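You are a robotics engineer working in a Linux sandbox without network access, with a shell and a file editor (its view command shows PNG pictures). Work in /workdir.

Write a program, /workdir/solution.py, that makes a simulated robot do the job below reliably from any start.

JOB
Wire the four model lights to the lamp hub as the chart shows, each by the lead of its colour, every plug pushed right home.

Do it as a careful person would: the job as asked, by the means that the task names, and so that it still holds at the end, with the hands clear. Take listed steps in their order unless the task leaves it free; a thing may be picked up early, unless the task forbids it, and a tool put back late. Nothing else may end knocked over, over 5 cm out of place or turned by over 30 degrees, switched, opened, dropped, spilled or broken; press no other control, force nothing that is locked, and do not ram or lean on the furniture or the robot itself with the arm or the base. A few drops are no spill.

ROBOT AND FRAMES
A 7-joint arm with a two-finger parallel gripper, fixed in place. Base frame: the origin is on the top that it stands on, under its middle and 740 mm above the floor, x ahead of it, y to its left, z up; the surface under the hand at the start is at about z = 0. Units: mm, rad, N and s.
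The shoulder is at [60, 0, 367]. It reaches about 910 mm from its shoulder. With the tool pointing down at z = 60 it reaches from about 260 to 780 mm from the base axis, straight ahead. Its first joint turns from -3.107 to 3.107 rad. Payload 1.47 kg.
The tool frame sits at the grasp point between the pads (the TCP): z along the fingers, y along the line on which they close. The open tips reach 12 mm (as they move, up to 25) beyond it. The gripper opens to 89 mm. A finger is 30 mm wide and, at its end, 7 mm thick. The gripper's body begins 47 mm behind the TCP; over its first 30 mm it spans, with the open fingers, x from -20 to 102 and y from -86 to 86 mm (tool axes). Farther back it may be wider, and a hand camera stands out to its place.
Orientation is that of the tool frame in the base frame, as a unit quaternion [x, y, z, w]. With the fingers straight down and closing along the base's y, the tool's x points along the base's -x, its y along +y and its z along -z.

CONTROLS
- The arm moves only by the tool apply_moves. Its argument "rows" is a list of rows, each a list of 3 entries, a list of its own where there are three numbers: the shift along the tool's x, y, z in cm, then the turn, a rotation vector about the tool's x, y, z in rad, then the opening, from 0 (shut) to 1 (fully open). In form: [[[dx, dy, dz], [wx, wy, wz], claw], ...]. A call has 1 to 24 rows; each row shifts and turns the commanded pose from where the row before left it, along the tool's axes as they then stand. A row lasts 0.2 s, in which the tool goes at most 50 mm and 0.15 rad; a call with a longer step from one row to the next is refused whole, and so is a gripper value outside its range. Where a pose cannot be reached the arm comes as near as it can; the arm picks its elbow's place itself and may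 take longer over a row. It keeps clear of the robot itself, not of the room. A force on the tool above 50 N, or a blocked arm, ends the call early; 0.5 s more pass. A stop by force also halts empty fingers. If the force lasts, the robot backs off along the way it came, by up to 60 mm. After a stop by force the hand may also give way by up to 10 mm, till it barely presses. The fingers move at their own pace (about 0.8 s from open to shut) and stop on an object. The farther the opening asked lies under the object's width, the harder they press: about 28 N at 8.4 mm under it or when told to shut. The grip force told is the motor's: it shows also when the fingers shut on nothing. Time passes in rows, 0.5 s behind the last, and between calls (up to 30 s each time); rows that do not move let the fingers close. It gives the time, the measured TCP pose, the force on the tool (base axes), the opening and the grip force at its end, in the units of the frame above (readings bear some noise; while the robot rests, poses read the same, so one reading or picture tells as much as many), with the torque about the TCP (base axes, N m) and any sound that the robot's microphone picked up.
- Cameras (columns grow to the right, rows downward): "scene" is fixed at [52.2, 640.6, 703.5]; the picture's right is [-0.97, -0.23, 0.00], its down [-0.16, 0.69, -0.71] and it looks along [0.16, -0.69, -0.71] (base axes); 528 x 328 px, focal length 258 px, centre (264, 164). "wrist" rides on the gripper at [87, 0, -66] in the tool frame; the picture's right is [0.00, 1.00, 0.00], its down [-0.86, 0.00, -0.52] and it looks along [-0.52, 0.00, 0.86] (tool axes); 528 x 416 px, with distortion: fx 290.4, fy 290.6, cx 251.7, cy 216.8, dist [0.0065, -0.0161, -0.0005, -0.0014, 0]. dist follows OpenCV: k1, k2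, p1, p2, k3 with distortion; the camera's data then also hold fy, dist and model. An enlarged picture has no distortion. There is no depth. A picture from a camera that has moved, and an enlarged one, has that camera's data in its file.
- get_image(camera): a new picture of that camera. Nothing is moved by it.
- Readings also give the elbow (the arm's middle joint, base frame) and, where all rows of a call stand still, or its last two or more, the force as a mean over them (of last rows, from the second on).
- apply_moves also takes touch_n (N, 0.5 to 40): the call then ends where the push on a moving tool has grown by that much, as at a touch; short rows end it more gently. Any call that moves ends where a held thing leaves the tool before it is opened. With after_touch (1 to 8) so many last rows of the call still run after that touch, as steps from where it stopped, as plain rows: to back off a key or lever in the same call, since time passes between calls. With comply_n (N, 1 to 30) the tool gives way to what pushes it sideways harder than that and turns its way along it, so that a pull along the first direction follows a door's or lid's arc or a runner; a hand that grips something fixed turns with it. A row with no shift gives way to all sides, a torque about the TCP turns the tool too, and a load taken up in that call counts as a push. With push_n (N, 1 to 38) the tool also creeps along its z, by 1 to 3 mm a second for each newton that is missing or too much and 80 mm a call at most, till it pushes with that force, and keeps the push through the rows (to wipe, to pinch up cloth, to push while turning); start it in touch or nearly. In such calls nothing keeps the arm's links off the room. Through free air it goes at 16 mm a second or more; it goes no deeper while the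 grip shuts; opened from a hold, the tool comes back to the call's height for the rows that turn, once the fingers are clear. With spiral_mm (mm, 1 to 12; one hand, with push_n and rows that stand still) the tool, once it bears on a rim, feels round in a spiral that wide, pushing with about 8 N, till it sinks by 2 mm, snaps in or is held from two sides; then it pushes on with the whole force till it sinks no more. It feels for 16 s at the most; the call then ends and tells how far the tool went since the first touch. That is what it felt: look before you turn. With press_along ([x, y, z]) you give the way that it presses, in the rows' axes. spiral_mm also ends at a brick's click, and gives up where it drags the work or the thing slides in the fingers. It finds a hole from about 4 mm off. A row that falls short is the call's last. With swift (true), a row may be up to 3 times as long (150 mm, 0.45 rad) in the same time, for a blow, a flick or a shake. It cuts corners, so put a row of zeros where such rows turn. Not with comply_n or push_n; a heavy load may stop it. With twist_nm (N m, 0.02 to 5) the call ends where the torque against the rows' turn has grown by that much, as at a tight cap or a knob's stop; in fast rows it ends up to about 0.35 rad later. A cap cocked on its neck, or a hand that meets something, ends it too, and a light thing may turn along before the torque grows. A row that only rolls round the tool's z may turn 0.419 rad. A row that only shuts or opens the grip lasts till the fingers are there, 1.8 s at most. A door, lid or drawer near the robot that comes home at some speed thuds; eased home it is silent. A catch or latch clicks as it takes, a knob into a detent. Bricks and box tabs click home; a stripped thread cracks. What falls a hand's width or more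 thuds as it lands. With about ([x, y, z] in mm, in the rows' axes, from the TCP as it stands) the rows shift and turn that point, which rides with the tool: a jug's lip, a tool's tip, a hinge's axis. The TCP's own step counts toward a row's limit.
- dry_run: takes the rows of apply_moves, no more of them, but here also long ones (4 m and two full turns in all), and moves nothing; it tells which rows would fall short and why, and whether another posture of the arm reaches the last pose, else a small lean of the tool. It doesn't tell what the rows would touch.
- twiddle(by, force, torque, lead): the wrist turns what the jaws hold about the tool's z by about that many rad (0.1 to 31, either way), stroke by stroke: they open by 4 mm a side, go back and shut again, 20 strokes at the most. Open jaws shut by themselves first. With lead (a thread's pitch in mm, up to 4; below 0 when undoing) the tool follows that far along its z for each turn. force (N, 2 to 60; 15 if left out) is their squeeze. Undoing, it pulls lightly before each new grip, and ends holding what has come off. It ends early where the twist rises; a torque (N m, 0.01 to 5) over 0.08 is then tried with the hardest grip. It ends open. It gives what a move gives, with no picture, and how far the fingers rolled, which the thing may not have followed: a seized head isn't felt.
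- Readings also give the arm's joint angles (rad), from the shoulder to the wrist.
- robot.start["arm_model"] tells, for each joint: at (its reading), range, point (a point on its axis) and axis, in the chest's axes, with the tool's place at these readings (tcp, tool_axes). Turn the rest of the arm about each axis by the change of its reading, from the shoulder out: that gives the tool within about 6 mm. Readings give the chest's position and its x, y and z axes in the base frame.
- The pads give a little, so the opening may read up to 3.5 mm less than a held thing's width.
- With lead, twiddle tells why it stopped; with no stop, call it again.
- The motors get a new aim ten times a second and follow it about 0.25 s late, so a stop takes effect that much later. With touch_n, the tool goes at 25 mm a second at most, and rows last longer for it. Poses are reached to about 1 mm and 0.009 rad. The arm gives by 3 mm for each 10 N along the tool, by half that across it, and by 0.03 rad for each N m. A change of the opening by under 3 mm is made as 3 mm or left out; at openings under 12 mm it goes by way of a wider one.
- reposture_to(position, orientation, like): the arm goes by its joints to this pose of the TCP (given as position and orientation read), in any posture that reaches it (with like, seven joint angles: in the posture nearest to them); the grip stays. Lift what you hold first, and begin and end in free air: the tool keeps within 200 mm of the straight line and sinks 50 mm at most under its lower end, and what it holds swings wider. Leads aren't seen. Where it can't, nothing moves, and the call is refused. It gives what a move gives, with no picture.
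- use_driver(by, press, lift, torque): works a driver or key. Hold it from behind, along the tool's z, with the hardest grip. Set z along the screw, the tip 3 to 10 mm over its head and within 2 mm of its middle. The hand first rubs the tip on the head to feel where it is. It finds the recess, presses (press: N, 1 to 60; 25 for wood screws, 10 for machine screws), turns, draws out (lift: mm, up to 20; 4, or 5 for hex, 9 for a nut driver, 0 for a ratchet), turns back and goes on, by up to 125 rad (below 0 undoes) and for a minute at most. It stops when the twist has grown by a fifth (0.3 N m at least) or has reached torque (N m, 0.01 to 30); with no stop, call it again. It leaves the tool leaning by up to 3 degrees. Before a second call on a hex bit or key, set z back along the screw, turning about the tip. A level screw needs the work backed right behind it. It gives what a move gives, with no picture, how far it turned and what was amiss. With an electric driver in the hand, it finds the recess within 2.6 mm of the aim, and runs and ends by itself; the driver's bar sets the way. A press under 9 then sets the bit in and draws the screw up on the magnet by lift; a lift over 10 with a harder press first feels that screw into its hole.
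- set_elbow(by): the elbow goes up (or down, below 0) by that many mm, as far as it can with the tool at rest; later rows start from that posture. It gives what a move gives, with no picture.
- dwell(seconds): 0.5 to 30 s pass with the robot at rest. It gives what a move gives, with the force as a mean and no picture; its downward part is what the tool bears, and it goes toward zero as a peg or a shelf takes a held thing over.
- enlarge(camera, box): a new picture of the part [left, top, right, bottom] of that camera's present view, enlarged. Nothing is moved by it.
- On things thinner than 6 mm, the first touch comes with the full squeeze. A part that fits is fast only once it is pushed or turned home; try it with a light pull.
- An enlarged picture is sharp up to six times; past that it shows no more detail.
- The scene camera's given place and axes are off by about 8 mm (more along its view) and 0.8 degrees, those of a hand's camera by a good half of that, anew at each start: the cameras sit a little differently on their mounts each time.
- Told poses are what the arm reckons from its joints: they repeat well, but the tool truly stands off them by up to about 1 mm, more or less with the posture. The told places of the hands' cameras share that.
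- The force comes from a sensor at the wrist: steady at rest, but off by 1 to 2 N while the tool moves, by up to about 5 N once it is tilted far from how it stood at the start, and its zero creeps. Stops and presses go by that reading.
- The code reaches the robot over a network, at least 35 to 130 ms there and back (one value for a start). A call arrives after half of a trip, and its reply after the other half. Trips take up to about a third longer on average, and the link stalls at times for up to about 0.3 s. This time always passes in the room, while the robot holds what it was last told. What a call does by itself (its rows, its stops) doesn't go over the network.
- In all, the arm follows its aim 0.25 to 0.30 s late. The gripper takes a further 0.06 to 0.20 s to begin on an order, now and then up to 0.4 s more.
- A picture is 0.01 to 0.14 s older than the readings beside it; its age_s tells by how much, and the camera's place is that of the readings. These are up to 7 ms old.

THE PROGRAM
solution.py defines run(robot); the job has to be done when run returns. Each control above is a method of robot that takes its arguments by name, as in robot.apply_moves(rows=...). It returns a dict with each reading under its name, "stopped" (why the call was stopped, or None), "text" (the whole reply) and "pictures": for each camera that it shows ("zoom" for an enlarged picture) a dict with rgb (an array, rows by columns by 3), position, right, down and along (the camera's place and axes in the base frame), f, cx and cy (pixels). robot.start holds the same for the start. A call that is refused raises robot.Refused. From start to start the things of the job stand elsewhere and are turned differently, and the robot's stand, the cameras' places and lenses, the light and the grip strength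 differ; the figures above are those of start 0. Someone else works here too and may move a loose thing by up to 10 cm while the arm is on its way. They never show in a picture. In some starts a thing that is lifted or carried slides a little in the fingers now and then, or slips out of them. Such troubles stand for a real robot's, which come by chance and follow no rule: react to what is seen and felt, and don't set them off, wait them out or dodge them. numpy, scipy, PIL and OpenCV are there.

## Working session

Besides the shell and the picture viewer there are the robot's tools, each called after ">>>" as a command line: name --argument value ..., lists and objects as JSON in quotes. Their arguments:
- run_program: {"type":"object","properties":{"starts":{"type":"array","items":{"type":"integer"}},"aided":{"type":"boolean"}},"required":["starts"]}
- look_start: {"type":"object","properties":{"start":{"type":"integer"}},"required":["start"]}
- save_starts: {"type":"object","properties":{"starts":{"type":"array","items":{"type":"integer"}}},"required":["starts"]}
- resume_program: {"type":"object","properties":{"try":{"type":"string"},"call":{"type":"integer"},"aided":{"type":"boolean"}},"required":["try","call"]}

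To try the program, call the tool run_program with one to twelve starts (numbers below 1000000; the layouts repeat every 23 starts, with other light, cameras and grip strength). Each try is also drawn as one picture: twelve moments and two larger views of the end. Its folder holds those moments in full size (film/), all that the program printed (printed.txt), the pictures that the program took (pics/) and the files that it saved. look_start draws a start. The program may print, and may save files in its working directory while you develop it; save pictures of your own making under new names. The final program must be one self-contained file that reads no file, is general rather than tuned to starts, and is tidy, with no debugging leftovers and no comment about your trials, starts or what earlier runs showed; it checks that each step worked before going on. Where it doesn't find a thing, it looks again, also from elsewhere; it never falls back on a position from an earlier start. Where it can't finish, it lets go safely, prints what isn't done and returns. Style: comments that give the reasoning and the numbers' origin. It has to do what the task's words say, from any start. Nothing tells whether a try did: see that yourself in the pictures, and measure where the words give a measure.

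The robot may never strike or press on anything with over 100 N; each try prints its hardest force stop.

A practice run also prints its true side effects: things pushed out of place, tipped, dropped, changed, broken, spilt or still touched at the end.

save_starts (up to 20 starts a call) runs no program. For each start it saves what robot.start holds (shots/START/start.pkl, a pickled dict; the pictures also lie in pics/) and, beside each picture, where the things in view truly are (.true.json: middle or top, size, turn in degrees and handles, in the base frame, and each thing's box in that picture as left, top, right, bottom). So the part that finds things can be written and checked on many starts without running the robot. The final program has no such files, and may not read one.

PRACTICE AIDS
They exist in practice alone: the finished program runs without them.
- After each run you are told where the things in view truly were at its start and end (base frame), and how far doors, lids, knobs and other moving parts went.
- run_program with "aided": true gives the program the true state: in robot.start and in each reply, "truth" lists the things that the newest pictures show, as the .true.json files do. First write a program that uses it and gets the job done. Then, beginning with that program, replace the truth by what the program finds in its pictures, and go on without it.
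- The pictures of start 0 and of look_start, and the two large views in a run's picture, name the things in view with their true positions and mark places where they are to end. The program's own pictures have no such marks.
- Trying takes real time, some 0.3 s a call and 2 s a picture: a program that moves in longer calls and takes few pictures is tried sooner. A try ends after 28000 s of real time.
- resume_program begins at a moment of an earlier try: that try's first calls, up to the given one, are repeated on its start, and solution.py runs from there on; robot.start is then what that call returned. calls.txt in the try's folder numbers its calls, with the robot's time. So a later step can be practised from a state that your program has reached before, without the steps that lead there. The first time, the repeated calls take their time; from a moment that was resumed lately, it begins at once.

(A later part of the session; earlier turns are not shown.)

View /workdir/v/a.png

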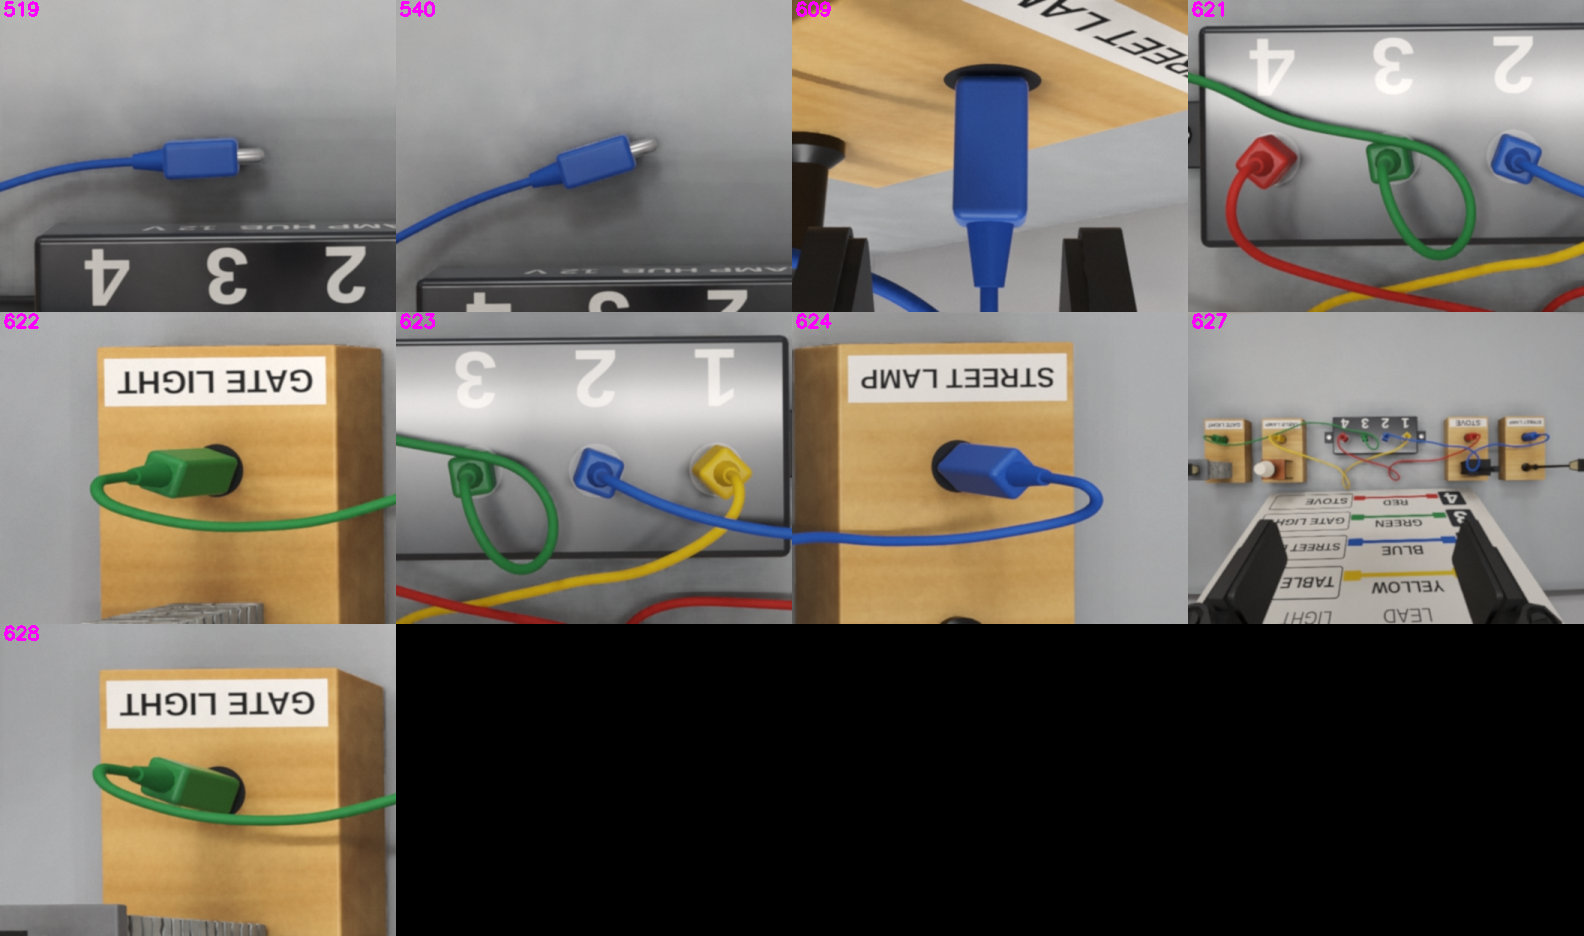

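```bash
cd /workdir && cat mk.sh && wc -l src/*.py dev/dbg.py && cat src/a_head.py src/b_pic.py src/c_arm.py
```

```text
cd /workdir; cat src/*.py dev/dbg.py $1 > solution.py; python3 -m py_compile solution.py && wc -l solution.py
   73 src/a_head.py
  105 src/b_pic.py
  216 src/c_arm.py
  113 src/d_sockets.py
   53 src/e_chart.py
  151 src/f_plugs.py
  100 src/g_bench.py
  216 src/h_plan.py
  560 src/i_job.py
   45 dev/dbg.py
 1632 total
"""Wire four model lights to the lamp hub as the chart shows.

The plugs lie flat and the sockets face up, so each plug has to be turned by
90 degrees in the hand's pitch: it is taken with the hand leaning far over
behind it, and stands upright once the hand leans the other way.  A plug that
the hand cannot lean over is first moved to a better place, gripped from above.

Everything is found with the wrist camera, whose mounting error is fitted from
several views of the sockets.  Lengths are in mm, angles in rad, forces in N.
"""
import collections
import contextlib
import itertools

import cv2
import numpy as np
from scipy.optimize import least_squares, linear_sum_assignment
from scipy.spatial import cKDTree
from scipy.spatial.transform import Rotation

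UP = np.array([0.0, 0.0, 1.0])
DEG = np.pi / 180

# The parts, as measured in enlarged pictures.
SOCKET_Z = 28.0          # top of the hub and of the lights' bases
SOCKET_RADIUS = 9.0      # the disc round each hole
PORT_PITCH = 40.0
LABEL_AHEAD = 28.0       # a light's label, in front of its socket
CHART_BEHIND = 105.0     # the chart's foot lies at least this far behind the sockets
CHART_LEAN = 20 * DEG
TABLE_AHEAD = 270.0      # the table's edge, in front of the sockets
PLUG_HALF = 6.5          # the body is 13 mm square ...
BODY_LENGTH = 26.0       # ... and this long; a plug's origin is the middle of its front
EDGE_RADIUS = 2.0
PIN_LENGTH = 9.0
BOOT_LENGTH = 11.0
BOOT_RADII = (4.25, 2.5)
CORD_RADIUS = 1.6

# The robot.
FULL_OPENING = 88.8
CAMERA_TILT = 31 * DEG   # the lean at which the wrist camera looks straight down
LEVER = 300.0            # mm that weigh as much as one rad in the kinematics
HIGH = 360.0             # a change of posture may sink 50 mm and must still clear the 265 mm chart


class Trouble(Exception):
    """A step did not work; the caller tries again or gives up."""


def unit(v):
    return np.asarray(v, float) / np.linalg.norm(v)


def heading(angle):
    """Level unit vector(s) at that angle from the base's x."""
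    angle = np.asarray(angle, float)
    return np.stack([np.cos(angle), np.sin(angle), np.zeros_like(angle)], -1)


def bearing(v):
    v = np.asarray(v, float)
    return np.arctan2(v[..., 1], v[..., 0])


def wrapped(angle):
    return (angle + np.pi) % (2 * np.pi) - np.pi


def at_height(point, z):
    return np.array([point[0], point[1], z], float)


# --------------------------------------------------------------------------
# Pictures
# --------------------------------------------------------------------------

class Picture:
    """A wrist picture with its camera's geometry.

    `mount` corrects the told pose of the camera (shift and rotation vector in
    the camera's own axes); `gains` make the grey table neutral.
    """

    def __init__(self, data, mount=np.zeros(6), gains=np.ones(3)):
        self.data = data
        self.rgb = (np.asarray(data["rgb"], np.float32) * gains).astype(np.float32)
        self.f = np.array([data["f"], data.get("fy", data["f"])], float)
        self.centre = np.array([data["cx"], data["cy"]], float)
        self.dist = np.array(data.get("dist", np.zeros(5)), float)
        self.remount(mount)

    def remount(self, mount):
        told = np.column_stack([self.data[k] for k in ("right", "down", "along")])
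        self.eye = np.asarray(self.data["position"], float) + told @ mount[:3]
        self.axes = told @ Rotation.from_rotvec(mount[3:]).as_matrix()

    def project(self, points):
        d = (np.asarray(points, float) - self.eye) @ self.axes
        xy = d[..., :2] / np.maximum(d[..., 2:], 1e-3)
        xy = np.clip(xy, -2, 2)      # far outside the picture the lens model folds back
        x, y = xy[..., 0], xy[..., 1]
        k1, k2, p1, p2, k3 = self.dist
        r = np.minimum(x * x + y * y, 2.0)
        radial = 1 + r * (k1 + r * (k2 + r * k3))
        xy = np.stack([x * radial + 2 * p1 * x * y + p2 * (r + 2 * x * x),
                       y * radial + 2 * p2 * x * y + p1 * (r + 2 * y * y)], -1)
        return self.centre + self.f * xy

    def rays(self, pixels):
        camera = np.array([[self.f[0], 0, self.centre[0]], [0, self.f[1], self.centre[1]], [0, 0, 1]])
        pixels = np.asarray(pixels, float)
        xy = cv2.undistortPoints(pixels.reshape(-1, 1, 2), camera, self.dist).reshape(pixels.shape)
        return np.concatenate([xy, np.ones_like(xy[..., :1])], -1) @ self.axes.T

    def on_plane(self, pixels, point, normal=UP):
        rays = self.rays(pixels)
        return self.eye + rays * ((point - self.eye) @ normal / (rays @ normal))[..., None]

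    def scale(self, point):
        """Pixels per mm at that point."""
        return self.f[0] / ((np.asarray(point) - self.eye) @ self.axes[:, 2])

    def inside(self, pixels, margin=0):
        height, width = self.rgb.shape[:2]
        return ((pixels >= margin) & (pixels <= np.array([width, height]) - 1 - margin)).all(-1)

    def sample(self, pixels, layer=None):
        """Values at a 2-D array of pixel places; zero outside the picture."""
        return cv2.remap(self.rgb if layer is None else layer, np.asarray(pixels, np.float32), None,
                         cv2.INTER_LINEAR)

    def flatten(self, grid, step, layer=None):
        """The picture as it lies on a grid of points, `step` apart."""
        layer = self.rgb if layer is None else layer
        shrink = self.scale(grid[grid.shape[0] // 2, grid.shape[1] // 2]) * step
        if shrink > 1.5:
            layer = cv2.GaussianBlur(layer, (0, 0), 0.4 * shrink)
        return self.sample(self.project(grid), layer)


def plane_grid(middle, half_width, half_height, step, right=(1, 0, 0), down=(0, 1, 0)):
    cols = np.arange(-round(half_width / step), round(half_width / step) + 1) * step
    rows = np.arange(-round(half_height / step), round(half_height / step) + 1) * step
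    return middle + cols[None, :, None] * np.array(right) + rows[:, None, None] * np.array(down)


def grey_gains(rgb):
    """Channel gains that take the cast off the table, the commonest pale thing in an overview."""
    pixels = np.asarray(rgb, float).reshape(-1, 3)
    top = pixels.max(1)
    pale = (np.ptp(pixels, axis=1) < 0.25 * top) & (top > 0.6 * np.median(top)) & (top < 250)
    tint = np.median(pixels[pale] / pixels[pale].mean(1, keepdims=True), 0)
    return 1 / tint


def hue_saturation_value(rgb):
    return cv2.split(cv2.cvtColor(rgb, cv2.COLOR_RGB2HSV))


def ring_mean(layer, inner, outer):
    """Mean of a layer over a ring (radii in pixels) round every pixel."""
    span = np.arange(-int(outer), int(outer) + 1)
    radius = np.hypot(*np.meshgrid(span, span))
    kernel = ((radius >= inner) & (radius <= outer)).astype(np.float32)
    return cv2.filter2D(layer.astype(np.float32), -1, kernel / kernel.sum())


def peaks(score, least, apart):
    """Row and column of the local maxima above `least`, the best first."""
    top = cv2.dilate(score, np.ones((2 * apart + 1, 2 * apart + 1), np.uint8))
    found = []
    for place in sorted(map(tuple, np.argwhere((score >= top) & (score > least))), key=lambda p: -score[p]):
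        if all(np.hypot(place[0] - r, place[1] - c) > apart for r, c in found):
            found.append(place)
    return found


# --------------------------------------------------------------------------
# The arm.  A pose is (x, y, z, yaw, lean): the fingers always close along a
# level line, the camera side faces `yaw`, and `lean` tips the fingers that way.
# --------------------------------------------------------------------------

def tool_axes(pose):
    pose = np.asarray(pose, float)
    ahead, cos, sin = heading(pose[..., 3]), np.cos(pose[..., 4:]), np.sin(pose[..., 4:])
    x, z = ahead * cos + UP * sin, ahead * sin - UP * cos
    return np.stack([x, np.cross(z, x), z], -1)


def rotation_vector(matrix):
    return Rotation.from_matrix(matrix).as_rotvec()


def pose_with(in_tool, place, yaw, lean):
    """The pose(s) that bring a point of the hand to `place`."""
    place = np.asarray(place, float)
    shape = np.broadcast_shapes(place.shape[:-1], np.shape(yaw), np.shape(lean))
    pose = np.zeros(shape + (5,))
    pose[..., 3], pose[..., 4] = yaw, lean
    pose[..., :3] = place - (tool_axes(pose) @ np.asarray(in_tool, float)[..., None])[..., 0]
    return pose


def shifted(pose, by):
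    return pose + np.concatenate([by, np.zeros(np.shape(by)[:-1] + (2,))], -1)


def in_steps(start, waypoints, mm, rad):
    """Poses along straight pieces, at most that far apart (also for a batch of paths)."""
    for end in waypoints:
        change = end - start
        count = max(np.linalg.norm(change[..., :3], axis=-1).max() / mm,
                    np.linalg.norm(change[..., 3:], axis=-1).max() / rad, 1)
        for part in np.linspace(0, 1, int(np.ceil(count)) + 1)[1:]:
            yield start + part * change
        start = end


class Chain:
    """The arm's kinematics, for many postures at once."""

    def __init__(self, start):
        model, chest = start["arm_model"], np.array(start["chest position"], float)
        self.points = np.array(model["point"]) + chest
        self.axes = np.array([unit(axis) for axis in model["axis"]])
        self.cross = np.cross(np.eye(3), self.axes[:, None])
        self.zero = np.array(model["at"], float)
        self.tcp = np.array(model["tcp"]) + chest
        self.tool = Rotation.from_matrix(np.array(model["tool_axes"]).T).as_matrix()
        self.low, self.high = np.array(model["range"], float).T

    def forward(self, q):
        """TCP, tool axes, and a point and direction of each joint's axis."""
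        turn, shift = np.broadcast_to(np.eye(3), (len(q), 3, 3)), np.zeros((len(q), 3))
        points, axes = np.empty((2, len(q), 7, 3))
        for j, angle in enumerate((q - self.zero).T[..., None, None]):
            points[:, j], axes[:, j] = turn @ self.points[j] + shift, turn @ self.axes[j]
            cross = self.cross[j]
            turn = turn @ (np.eye(3) + np.sin(angle) * cross + (1 - np.cos(angle)) * (cross @ cross))
            shift = points[:, j] - turn @ self.points[j]
        return turn @ self.tcp + shift, turn @ self.tool, points, axes

    def toward(self, q, pose, third=None):
        """The least change of the joints toward a pose, as the robot's controller takes it,
        and the miss before it.  `third` asks for an angle of joint 3, which swings the elbow."""
        tcp, tool, points, axes = self.forward(q)
        turn = rotation_vector(tool_axes(pose) @ tool.transpose(0, 2, 1))
        miss = np.hstack([(pose[..., :3] - tcp) / LEVER, turn])
        jacobian = np.concatenate([np.cross(axes, tcp[:, None] - points) / LEVER, axes], -1)
        if third is not None:
            miss = np.column_stack([miss, third - q[:, 2]])
            jacobian = np.concatenate([jacobian, np.broadcast_to(np.eye(7)[:, 2:3], (len(q), 7, 1))], -1)
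        normal = jacobian.transpose(0, 2, 1) @ jacobian + 2e-4 * np.eye(miss.shape[1])
        change = (jacobian @ np.linalg.solve(normal, miss[..., None]))[..., 0]
        change *= 0.4 / np.maximum(np.abs(change).max(1, keepdims=True), 0.4)
        return change, LEVER * np.linalg.norm(miss[:, :6], axis=1)

    def margin(self, q):
        return np.minimum(q - self.low, self.high - q).min(-1)

    def reserve(self, q):
        """How much farther the wrist could get from the shoulder before the elbow is straight."""
        joints = self.forward(q)[2][:, [1, 3, 5]]
        upper, fore, span = np.linalg.norm(joints - np.roll(joints, -1, 1), axis=2).T
        return upper + fore - span

    def postures(self, pose, thirds=(0, -0.4, 0.4, -0.8, 0.8)):
        """Elbow-up postures that reach a pose, the least swung first."""
        thirds = np.array(thirds, float)
        azimuth = bearing(pose[:3] - self.points[0])
        q = np.tile([azimuth, 0, 0, 1.5, 0, 1.5, wrapped(azimuth - pose[3])], (len(thirds), 1))
        for _ in range(40):
            change, miss = self.toward(q, pose, thirds)
            q = q + change
        q[:, 6] = wrapped(q[:, 6])
        return q[(miss < 0.5) & (self.margin(q) > 0.05)]


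class Arm:
    """Moves and pictures."""

    def __init__(self, robot):
        self.robot = robot
        self.chain = Chain(robot.start)
        self.mount, self.gains = np.zeros(6), np.ones(3)
        self.yaw, self.opening = 0.0, FULL_OPENING
        self.note(robot.start)
        self.lens = dict(robot.start["pictures"]["wrist"])
        self.camera_place = self.axes.T @ (np.array(self.lens["position"]) - self.tcp)
        self.camera_axes = {k: self.axes.T @ np.array(self.lens[k]) for k in ("right", "down", "along")}

    def note(self, reply):
        self.reply = reply
        self.tcp = np.array(reply["position"], float)
        self.axes = Rotation.from_quat(reply["orientation"]).as_matrix()
        self.force = np.array(reply["ft_force"], float)
        self.width = reply["gripper_width"]
        self.joints = np.array(reply["joint angles"], float)
        self.yaw += wrapped(bearing(self.axes[:, 1]) + np.pi / 2 - self.yaw)
        lean = np.arctan2(self.axes[:, 2] @ heading(self.yaw), -self.axes[2, 2])
        self.pose = np.array([*self.tcp, self.yaw, lean])
        return reply

    def row(self, shift=(0, 0, 0), turn=(0, 0, 0)):
        return [[float(v) / 10 for v in shift], [float(v) for v in turn], self.opening / FULL_OPENING]

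    def rows(self, poses):
        rows, tcp, axes = [], self.tcp, self.axes
        for pose in poses:
            rows.append(self.row(axes.T @ (pose[:3] - tcp), rotation_vector(axes.T @ tool_axes(pose))))
            tcp, axes = pose[:3], tool_axes(pose)
        return rows

    def can_follow(self, waypoints):
        """Ask the robot, which also keeps clear of its own body, whether a path is in reach."""
        try:
            rows = self.rows(in_steps(self.pose, waypoints, 150, 0.6))
            return "would fall short" not in self.robot.dry_run(rows=rows)["text"]
        except self.robot.Refused:
            return False

    def move(self, *waypoints, step=40.0, **options):
        """Go through the waypoints; False if something stopped the arm."""
        poses = list(in_steps(self.pose, waypoints, step, min(0.13, step / 200)))
        poses.append(poses[-1])      # a row at rest lets the arm settle
        for first in range(0, len(poses), 24):
            part = poses[first:first + 24]
            rows, self.yaw = self.rows(part), part[-1][3]
            if self.note(self.robot.apply_moves(rows=rows, **options))["stopped"]:
                return False
            if np.linalg.norm(self.tcp - part[-1][:3]) > 8 or np.abs(self.axes - tool_axes(part[-1])).max() > 0.06:
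                raise Trouble("the arm fell short of a pose")
        return True

    def go(self, *waypoints, **options):
        """A move that should meet nothing."""
        if not self.move(*waypoints, **options):
            raise Trouble(f"a move was {self.reply['stopped'].split(';')[0]}")

    def nudge(self, shift, turn=np.zeros(3)):
        """Shift and turn the commanded pose, which under load lies beyond the measured one."""
        self.note(self.robot.apply_moves(rows=[self.row(self.axes.T @ shift / 2, self.axes.T @ turn / 2)] * 2))

    def grip(self, opening):
        self.opening = float(opening)
        self.note(self.robot.apply_moves(rows=[self.row()]))

    def rest(self, seconds=0.5):
        self.note(self.robot.dwell(seconds=seconds))

    def fly(self, pose, posture=None):
        """Take the empty hand to a high pose, by the joints."""
        if posture is None:
            postures = self.chain.postures(pose)
            if not len(postures):
                raise Trouble("a pose is out of reach")
            posture = postures[0]
        if self.tcp[2] < HIGH - 5:
            with contextlib.suppress(Trouble):      # as high as the arm gets in this posture
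                self.go(shifted(self.pose, (HIGH - self.tcp[2]) * UP))
        self.yaw = pose[3]      # yaw is counted on past a half turn, so that routes say which way round
        try:
            self.note(self.robot.reposture_to(
                position=pose[:3].tolist(), like=posture.tolist(),
                orientation=Rotation.from_matrix(tool_axes(pose)).as_quat().tolist()))
        except self.robot.Refused as refusal:
            raise Trouble(f"a change of posture was refused: {refusal}")
        self.rest()

    def viewpoint(self, target, distance, yaw, lean):
        """The pose from which the camera sees `target` in the middle of its picture."""
        return pose_with(self.camera_place + distance * self.camera_axes["along"], target, yaw, lean)

    def outlook(self):
        """The camera's present geometry, without taking a picture."""
        told = {k: self.axes @ axis for k, axis in self.camera_axes.items()}
        return Picture({**self.lens, **told, "position": self.tcp + self.axes @ self.camera_place}, self.mount)

    def look(self, points=None, border=0.0):
        """A wrist picture; with `points`, one enlarged to show them and `border` mm round them."""
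        if points is None:
            data = self.robot.get_image(camera="wrist")["pictures"]["wrist"]
        else:
            view, points = self.outlook(), np.reshape(points, (-1, 3))
            pixels, size = view.project(points), np.array(view.rgb.shape[1::-1])
            need = np.ptp(pixels, axis=0) + 2 * border * view.scale(points).max()
            box = size * np.clip((need / size).max(), 1 / 6, 1)
            corner = np.clip((pixels.min(0) + pixels.max(0) - box) / 2, 0, size - box)
            box = [int(v) for v in (*corner, *(corner + box))]
            data = self.robot.enlarge(camera="wrist", box=box)["pictures"]["zoom"]
        return Picture(data, self.mount, self.gains)
```

```bash
cd /workdir && cat src/d_sockets.py src/e_chart.py
```

```text
# --------------------------------------------------------------------------
# The sockets, and the camera's mounting
# --------------------------------------------------------------------------

def socket_score(flat, step, on_hub):
    """How much each place of a flattened picture looks like the middle of a socket:
    a pale ring on the black hub, or a dark disc on a light's wood."""
    span = np.arange(-round(13 / step), round(13 / step) + 1) * step
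    radius = np.hypot(*np.meshgrid(span, span))
    pattern = (radius < SOCKET_RADIUS) & (radius > 3.2) if on_hub else radius > SOCKET_RADIUS
    pattern = cv2.GaussianBlur(pattern.astype(np.float32), (0, 0), 1 / step)
    red = flat[..., 0] - cv2.GaussianBlur(flat[..., 0], (0, 0), 10 / step)     # the glossy hub mirrors lamps
    red = cv2.copyMakeBorder(red, *[len(span) // 2] * 4, cv2.BORDER_REPLICATE)
    return cv2.matchTemplate(red, pattern, cv2.TM_CCOEFF_NORMED)


def whole_view(picture, height, step):
    """A picture taken straight down, flattened on a level plane: grid and colours."""
    reach = (picture.eye[2] - height) * np.array(picture.rgb.shape[1::-1]) / 2 / picture.f
    middle = picture.on_plane(np.array(picture.rgb.shape[1::-1]) / 2, height * UP)
    right = heading(bearing(picture.axes[:, 0]))
    grid = plane_grid(middle, *reach, step, right, np.cross(right, UP))
    return grid, picture.flatten(grid, step)


def find_ports(picture):
    """Four rings in a row, one pitch apart; None if there are none."""
    step = 1.5
    grid, flat = whole_view(picture, SOCKET_Z, step)
    score = socket_score(flat, step, True) * (hue_saturation_value(flat)[1] < 0.4)
    near = cv2.dilate(score, np.ones((3, 3), np.uint8))
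    best, ports = 0.7, None
    for ends in itertools.combinations(peaks(score, 0.6, 6), 2):
        if abs(np.linalg.norm(np.subtract(*ends)) * step - 3 * PORT_PITCH) < 8:
            cells = tuple(np.round(np.linspace(*ends, 4)).astype(int).T)
            if near[cells].min() > best:
                best, ports = near[cells].min(), grid[cells]
    return ports


def find_lights(picture, front):
    """Sockets that lie in wood and have a white label in front."""
    step = 1.5
    grid, flat = whole_view(picture, SOCKET_Z, step)
    hue, saturation, value = hue_saturation_value(flat)
    wood = (hue > 20) & (hue < 50) & (saturation > 0.25)
    score = socket_score(flat, step, False) * (ring_mean(wood, 13 / step, 18 / step) > 0.6)
    sockets = []
    for cell in peaks(score, 0.85, 10):
        label = plane_grid(grid[cell] + LABEL_AHEAD * front, 28, 8, 2, np.cross(UP, front), front)
        _, paleness, brightness = hue_saturation_value(picture.sample(picture.project(label)))
        white = (paleness < 0.25) & (brightness > 0.7 * np.median(value[wood]))
        if (white.mean(0) > 0.3).mean() > 0.75:
            sockets.append(grid[cell])
    return sockets


def fit_rim(picture, middle, on_hub, angles, reach):
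    """Fit a circle to a socket's rim, sought within `reach` mm at these angles round a rough middle.
    Gives the middle, and the share of the rim that fits; a cord or a shadow may spoil part of it."""
    spokes, radii = heading(angles), SOCKET_RADIUS + np.arange(-reach, reach, 0.1)
    red = picture.sample(picture.project(middle + spokes[:, None] * radii[:, None]))[..., 0]
    slope = np.gradient(cv2.GaussianBlur(red, (0, 0), 2, sigmaY=0.01), axis=1) * (-1 if on_hub else 1)
    weight = np.clip(slope - 0.6 * slope.max(1, keepdims=True), 0, None) + 1e-9
    rim = weight @ radii / weight.sum(1)
    fit = least_squares(lambda x: rim - x[2] - spokes[:, :2] @ x[:2], [0, 0, SOCKET_RADIUS],
                        loss="cauchy", f_scale=0.2)
    log("rim", fit.x.round(2), np.mean(np.abs(fit.fun) < 0.5).round(2)) if len(angles) < 72 else None
    return middle + [*fit.x[:2], 0], np.mean(np.abs(fit.fun) < 0.5)


def socket_pixel(picture, socket, on_hub, reach):
    """Where a picture shows a socket's middle, sought within `reach` mm; None if it is hidden."""
    if not picture.inside(picture.project(socket), 14 * picture.scale(socket)):
        return None
    step = 0.5
    grid = plane_grid(socket, reach + 13, reach + 13, step)
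    score = socket_score(picture.flatten(grid, step), step, on_hub)
    score[np.linalg.norm(grid - socket, axis=-1) > reach] = 0
    if score.max() < 0.55:
        return None
    middle = grid[np.unravel_index(score.argmax(), score.shape)]
    middle, share = fit_rim(picture, middle, on_hub, np.arange(72) * 5 * DEG, 2.5)
    return picture.project(middle) if share >= 0.6 else None


def calibrate(pictures, sockets, mount):
    """Fit the camera's mounting and the sockets' places (hub first) to all the views."""
    for reach in (17, 17, 5):      # under half the pitch, so that no port is taken for its neighbour
        sightings = [(picture, n, socket_pixel(picture, socket, n < 4, reach))
                     for picture in pictures for n, socket in enumerate(sockets)]
        sightings = [s for s in sightings if s[2] is not None]

        def unpack(x):
            for picture in pictures:
                picture.remount(x[:6])
            return np.column_stack([x[7:].reshape(-1, 2), np.full(len(sockets), x[6])])

        def misses(x):
            places = unpack(x)
            seen = [(picture.project(places[n]) - pixel) / picture.scale(places[n])
                    for picture, n, pixel in sightings]
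            return np.concatenate([*seen, x[:3] / 50, x[3:6] * 10, (places - sockets).ravel() / 200])

        fit = least_squares(misses, np.r_[mount, sockets[0, 2], sockets[:, :2].ravel()],
                            loss="soft_l1", f_scale=0.4, x_scale="jac")
        mount, sockets = fit.x[:6], unpack(fit.x)
    counts = np.bincount([n for _, n, _ in sightings], minlength=len(sockets))
    if counts.min() < 1 or counts[:4].min() < 3 or np.median(np.abs(fit.fun[:2 * len(sightings)])) > 0.8:
        raise Trouble("the views of the sockets do not agree")
    return mount, sockets


# --------------------------------------------------------------------------
# The chart: each row has a port's number, a bar in the lead's colour and a
# light's name.  Rows and ports are both numbered in reading order.
# --------------------------------------------------------------------------

def label_print(picture, socket, front):
    """The name on a light's label, cut to its letters."""
    flat = picture.flatten(plane_grid(socket + LABEL_AHEAD * front, 36.5, 8, 0.25, np.cross(UP, front), front), 0.25)
    _, saturation, value = hue_saturation_value(flat)
    ink = (value < 0.5 * np.percentile(value, 80)) & (saturation < 0.4)
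    if ink.sum() < 200:
        raise Trouble("a label cannot be read")
    (top, left), (bottom, right) = np.percentile(np.argwhere(ink), [0.2, 99.8], axis=0).astype(int)
    return flat[max(top - 3, 0):bottom + 4, max(left - 3, 0):right + 4].mean(-1)


def likeness(word, field):
    """The best correlation of a word with a field of the chart, at any size that fits."""
    best = 0.0
    for width in np.geomspace(0.3, 1, 60) * field.shape[1]:
        for stretch in (0.8, 0.9, 1.0, 1.1, 1.25):
            height = round(width * stretch * word.shape[0] / word.shape[1])
            if 8 <= height <= field.shape[0]:
                small = cv2.resize(word, (round(width), height), interpolation=cv2.INTER_AREA)
                best = max(best, cv2.matchTemplate(field, small, cv2.TM_CCOEFF_NORMED).max())
    return best


def read_chart(picture, hub, front, names):
    """For each port: the hue of its lead and the number of its light among `names`."""
    upward = np.cos(CHART_LEAN) * UP - np.sin(CHART_LEAN) * front
    middle = at_height(hub - CHART_BEHIND * front, 0) + 140 * upward
    flat = picture.flatten(plane_grid(middle, 400, 190, 1, np.cross(UP, front), -upward), 1)
    hue, saturation, value = hue_saturation_value(flat)
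    coloured = (saturation > 0.25) & (value > 50)
    _, parts, boxes, _ = cv2.connectedComponentsWithStats(coloured.astype(np.uint8))
    long = [n for n, (_, _, w, h, _) in enumerate(boxes) if 100 < w < 240 and h < w / 4]
    bars = max(([m for m in long if abs(boxes[m, 0] - boxes[n, 0]) < 25] for n in long),
               key=len, default=[])      # the bars stand one under another
    if len(bars) != len(names):
        raise Trouble(f"the chart shows {len(bars)} bars for {len(names)} lights")
    hues, scores = [], []
    for n in sorted(bars, key=lambda n: boxes[n, 1]):
        hues.append(np.degrees(np.angle(np.exp(1j * DEG * hue[parts == n]).mean())))
        x, y, w, h, _ = boxes[n]
        field = flat[max(y + h // 2 - w // 5, 0):y + h // 2 + w // 6, x + w:x + w + round(1.15 * w)].mean(-1)
        scores.append([likeness(name, field) for name in names])
    rows, lights = linear_sum_assignment(scores, maximize=True)
    if np.array(scores)[rows, lights].min() < 0.6:
        raise Trouble("the chart's names do not match the labels")
    return hues, lights
```

```bash
cd /workdir && cat src/f_plugs.py src/g_bench.py
```

```text
# --------------------------------------------------------------------------
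# Plugs.  A plug's pose is given like the hand's, with z along the pin: its
# lean is 90 degrees when it lies and 0 when it stands in a socket.
# --------------------------------------------------------------------------

LYING = 90 * DEG


def along_plug(plug, distance):
    """The point on a plug's axis that far ahead of the body's front."""
    return plug[..., :3] + distance * tool_axes(plug)[..., 2]


def middle_of(plug):
    return along_plug(plug, -BODY_LENGTH / 2)


def plug_at(middle, yaw, lean):
    return pose_with([0, 0, -BODY_LENGTH / 2], middle, yaw, lean)


def plug_parts():
    """Points whose convex hulls are the rounded body and the boot, in the plug's axes."""
    ways = np.array([unit(w) for w in itertools.product((-2, -1, 0, 1, 2), repeat=3) if any(w)])
    inner = np.array([PLUG_HALF, PLUG_HALF, BODY_LENGTH / 2]) - EDGE_RADIUS
    body = [signs * inner + EDGE_RADIUS * way - [0, 0, BODY_LENGTH / 2]
            for signs in np.array(list(itertools.product((-1, 1), repeat=3)))
            for way in ways if (way * signs >= 0).all()]
    circle = heading(np.arange(16) * np.pi / 8)
    boot = [radius * circle - (BODY_LENGTH + back) * UP for radius, back in zip(BOOT_RADII, (0, BOOT_LENGTH))]
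    return np.array(body), np.vstack(boot)


PLUG_PARTS = plug_parts()


def lead_layer(rgb, lead_hue):
    """How strongly each pixel has a lead's colour: about 0.5 on a plug, 0 on anything grey.
    Wood, half saturated, is only 13 degrees of hue from yellow; a plug's shaded faces
    drift as far, but they are deeply saturated."""
    hue, saturation, value = hue_saturation_value(rgb)
    off = np.abs((hue - lead_hue + 180) % 360 - 180)
    allowed = np.interp(saturation, [0.6, 0.8], [12, 24])
    return (np.clip((allowed - off) / 6, 0, 1) * saturation * value / (value + 60)).astype(np.float32)


def cords_on(picture, socket, reach, hues):
    """For each lead, the share of a square round a socket that it covers in a picture."""
    colours = picture.sample(picture.project(plane_grid(socket + CORD_RADIUS * UP, reach, reach, 1)))
    return np.array([np.mean(lead_layer(colours, hue) > 0.2) for hue in hues])


def plug_patterns(yaw, step):
    """Weights that ask for colour on a lying plug's boot and on one flank of its body (a cord cannot
    cover both), and for none on a narrow margin; what lies farther off does not count."""
    offsets = plane_grid(np.zeros(3), 28, 28, step)
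    behind, left = -offsets @ heading(yaw) - BODY_LENGTH / 2, offsets @ heading(yaw + np.pi / 2)
    beyond = np.abs(left) - np.where(behind < 0, PLUG_HALF, np.interp(behind, [0, BOOT_LENGTH], BOOT_RADII))
    alongside = (behind > -BODY_LENGTH) & (behind < BOOT_LENGTH)
    boot, margin = alongside & (behind >= 0) & (beyond < -0.5), alongside & (np.abs(beyond - 3) < 2)
    front = (beyond < 0) & (np.abs(behind + BODY_LENGTH + 4) < 3)
    flanks = [alongside & (behind < 0) & (beyond < 0) & (side * left > 2.5) for side in (1, -1)]
    return [sum(weight * part / part.sum() for weight, part in ((0.8, flank), (0.2, boot), (-0.7, margin), (-0.3, front))
                ).astype(np.float32) for flank in flanks]


def spot_plugs(picture, lead_hue, hues, middle, reach):
    """Rough poses of the lying plugs of one colour within `reach` of a place, the clearest first."""
    step, half = 1.25, 30
    grid = plane_grid(at_height(middle, middle[2] + 3), reach, reach, step)
    own, *others = (np.clip(picture.flatten(grid, step, lead_layer(picture.rgb, hue)) / 0.3, 0, 1)
                    for hue in sorted(hues, key=lambda hue: hue != lead_hue))
    layer = np.minimum(own + 0.45 * np.max(others, 0), 1)      # under another lead there may be either
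    layer, grid = np.pad(layer, half), np.pad(grid, ((half, half), (half, half), (0, 0)), "edge")
    patterns = {yaw: plug_patterns(yaw, step) for yaw in np.arange(0, 360, 10) * DEG}
    found = []
    for row, col in peaks(np.pad(cv2.GaussianBlur(own, (0, 0), 4 / step), half), 0.45, 6)[:40]:
        patch = layer[row - half:row + half + 1, col - half:col + half + 1]
        if patch.shape != (2 * half + 1, 2 * half + 1):
            continue
        scores = {yaw: np.minimum(*(cv2.matchTemplate(patch, p, cv2.TM_CCORR) for p in pair))
                  for yaw, pair in patterns.items()}
        yaw = max(scores, key=lambda yaw: scores[yaw].max())
        cell = np.add((row, col), np.unravel_index(scores[yaw].argmax(), scores[yaw].shape)) - len(scores[yaw]) // 2
        found.append((scores[yaw].max(), plug_at(at_height(grid[tuple(cell)], middle[2]), yaw, LYING)))
    plugs = []
    for score, plug in sorted(found, key=lambda f: -f[0]):
        if score > 0.45 and all(np.linalg.norm(middle_of(plug) - middle_of(p)) > 11 for p in plugs):
            plugs.append(plug)
    return plugs


def outline(picture, plug):
    """Points of a plug (in its own axes) that lie on its outline in a picture, with the outline's normals."""
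    axes = tool_axes(plug)
    spacing = picture.scale(plug[:3])      # one point to a millimetre
    pixels = [picture.project(plug[:3] + part @ axes.T).astype(np.float32) for part in PLUG_PARTS]
    hulls = [cv2.convexHull(p, returnPoints=False).ravel() for p in pixels]
    points, normals = [], []
    for n, (part, hull) in enumerate(zip(PLUG_PARTS, hulls)):
        corners = pixels[n][hull]
        sides = np.roll(corners, -1, 0) - corners
        lengths = np.linalg.norm(sides, axis=1)
        way = np.r_[0, np.cumsum(lengths)]
        for distance in np.arange(0, way[-1], spacing):
            k = np.searchsorted(way, distance, "right") - 1
            share = (distance - way[k]) / lengths[k]
            point = (1 - share) * part[hull[k]] + share * part[hull[(k + 1) % len(hull)]]
            place = tuple(map(float, corners[k] + share * sides[k]))
            free = cv2.pointPolygonTest(pixels[1 - n][hulls[1 - n]], place, True) < -spacing
            if free and point[2] > 1 - BODY_LENGTH - BOOT_LENGTH:
                points.append(point)
                normals.append(sides[k, ::-1] * [1, -1] / lengths[k])
    return np.array(points), np.array(normals)


def fit_plug(picture, lead_hue, guess, spread, reaches=(4, 2.5, 1.5, 1)):
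    """Fit a plug's outline to the edges of its colour.  `spread` tells how far the guess may be
    off, along its own axes and in yaw and lean.  Gives the pose and the share of the outline seen."""
    layer, spread, change = lead_layer(picture.rgb, lead_hue), np.array(spread, float), np.zeros(5)

    def pose(change):
        return guess + np.r_[tool_axes(guess) @ change[:3], change[3:]]

    def pixels(change):
        plug = pose(change)
        return picture.project(plug[:3] + points @ tool_axes(plug).T)

    def misses(change):
        return ((pixels(change) - edge) * normals).sum(1) * seen / scale

    scale = picture.scale(guess[:3])
    for reach in reaches:
        points, normals = outline(picture, pose(change))
        near, offsets = pixels(change), np.arange(-reach, reach + 0.01, 0.05) * scale
        profile = picture.sample(near[:, None] + normals[:, None] * offsets[:, None], layer)
        fall = -np.gradient(cv2.GaussianBlur(profile, (0, 0), 3, sigmaY=0.01), axis=1)
        weight = np.clip(fall - 0.6 * fall.max(1, keepdims=True), 0, None) ** 2 + 1e-12
        seen = (np.ptp(profile, axis=1) > 0.1) & (fall.max(1) > 0.002) & picture.inside(near, reach * scale)
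        edge = near + normals * (weight @ offsets / weight.sum(1))[:, None]
        # The misses of neighbouring points are not independent: the guess weighs as for 0.5 mm noise.
        change = least_squares(lambda c: np.r_[soft(misses(c), reach / 5), 0.5 * c / spread], change,
                               x_scale=[1, 1, 1, 0.05, 0.05]).x
    return pose(change), np.mean(seen & (np.abs(misses(change)) < 0.6))


def soft(misses, scale):
    """Misses shrunk so that far ones, from a crossing cord or a finger, hardly count."""
    return np.sign(misses) * scale * np.sqrt(np.log1p((misses / scale) ** 2))


# --------------------------------------------------------------------------
# Room for the hand
# --------------------------------------------------------------------------

def hand_balls(opening):
    """Balls (x, y, z, radius) that cover the nearly shut hand, in the tool's axes."""
    pad = opening / 2
    balls = ((11, pad + 4, 21, 4.5), (-11, pad + 4, 21, 4.5),               # fingertips
             (9, pad + 6.5, 2, 6.5), (-9, pad + 6.5, 2, 6.5),               # fingers
             (0, pad + 14, -24, 15), (0, 48, -42, 18),                      # knuckles
             (0, 24, -72, 30), (0, 16, -112, 37), (-38, 0, -98, 20),        # body
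             (90, 0, -80, 19), (60, 0, -102, 14),                           # camera
             (0, 0, -160, 47), (0, 0, -205, 47), (0, 0, -250, 48))          # wrist
    return np.array([(x, side * y, z, r) for x, y, z, r in balls for side in ((1, -1) if y else (1,))], float)


STRADDLE = 24.0      # the opening for going over a plug
HAND, SHUT_HAND = hand_balls(STRADDLE), hand_balls(0)
FINGERS = 8          # so many of the balls are the fingers'
FOREARM_RADIUS = 55.0


class Bench:
    """The fixed things: sockets (the hub's first), and boxes round all that the hand must miss."""

    def __init__(self, sockets, front):
        self.sockets, self.front = sockets, front
        self.hub = sockets[:4].mean(0)
        self.right = np.cross(UP, front)
        self.table = self.hub[2] - SOCKET_Z
        self.standing = set()      # the sockets with a plug in them
        # A box is its middle, its half sizes and its axes.
        self.plugs = [self.box(socket, 8, -8, 8, SOCKET_Z + BODY_LENGTH + BOOT_LENGTH) for socket in sockets]
        self.bases = [self.box(self.hub, 85, -29, 45, SOCKET_Z),
                      *(self.box(socket, 40, -83, 43, SOCKET_Z) for socket in sockets[4:])]
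        models = [self.box(socket, 24, -80, -40, 170) for socket in sockets[4:]]
        slope = np.cos(CHART_LEAN) * UP - np.sin(CHART_LEAN) * front
        face = np.cross(self.right, slope)
        chart = (self.spot(0, -CHART_BEHIND) + 140 * slope - 100 * face, (300, 145, 100),
                 np.column_stack([self.right, slope, face]))
        plate, column = ((17, 42, 84), (128, 173, 16), np.eye(3)), ((60, 0, 260), (65, 65, 160), np.eye(3))
        self.boxes = [*self.bases, *models, chart, plate, column]      # the last two are the robot's

    def box(self, place, half_width, back, ahead, height):
        middle = at_height(place + (back + ahead) / 2 * self.front, self.table + height / 2)
        return middle, (half_width, (ahead - back) / 2, height / 2), np.column_stack([self.right, self.front, UP])

    def on_base(self, point):
        """Whether a point is over the hub or a light's base."""
        return any((np.abs((point - middle) @ axes) < half)[:2].all() for middle, half, axes in self.bases)

    def spot(self, across, ahead, height=0.0):
        level = self.hub + np.multiply.outer(across, self.right) + np.multiply.outer(ahead, self.front)
        return level + (height - SOCKET_Z) * UP

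    def across(self, point):
        return (point[..., :3] - self.hub) @ self.right

    def ahead(self, point):
        return (point[..., :3] - self.hub) @ self.front

    def clearance(self, centres, radii):
        """The least gap between any of these balls and any box, for each set of balls."""
        gap = np.full(centres.shape[:-1], np.inf)
        for middle, half, axes in self.boxes + [self.plugs[n] for n in self.standing]:
            beyond = np.maximum(np.abs((centres - middle) @ axes) - half, 0)
            gap = np.minimum(gap, np.einsum("...i,...i", beyond, beyond))
        return (np.sqrt(gap) - radii).min(-1)

    def hand_clearance(self, poses, balls=HAND):
        centres = poses[:, None, :3] + balls[:, :3] @ tool_axes(poses).transpose(0, 2, 1)
        return self.clearance(centres[:, FINGERS:], balls[FINGERS:, 3]).clip(
            None, 3 * self.clearance(centres[:, :FINGERS], balls[:FINGERS, 3]))      # these are meant to come close


def shortfall(value, wanted):
    return np.maximum(1 - value / wanted, 0) ** 2


def rehearse(chain, bench, q, start, waypoints, balls=HAND):
    """Follow a batch of paths as the controller would.  Gives the last postures and a risk:
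    0 with room to spare everywhere, 1 at a touch or a joint's end, more beyond."""
    risk = np.zeros(len(q))
    for pose in in_steps(start, waypoints, 30, 0.18):
        before, length = q, 0.02 + np.linalg.norm((pose - start) / [LEVER, LEVER, LEVER, 1, 1], axis=-1)
        for _ in range(3):
            change, miss = chain.toward(q, pose)
            q = q + change
        _, _, points, axes = chain.forward(q)
        forearm = points[:, 5, None] - axes[:, 4, None] * np.array([0, 100, 200])[:, None]
        gap = np.minimum(bench.hand_clearance(np.broadcast_to(pose, (len(q), 5)), balls),
                         bench.clearance(forearm, FOREARM_RADIUS))
        gap = np.minimum(gap, forearm[..., 2].min(1) - FOREARM_RADIUS - bench.table)
        whirl = np.abs(q - before).max(1) / length      # large near a singular posture
        risk = np.max([risk, shortfall(gap, 14), shortfall(chain.margin(q), 0.25), miss / 4,
                       (np.maximum(whirl - 2.5, 0) / 4) ** 2], 0)
        start = pose
    return q, risk
```

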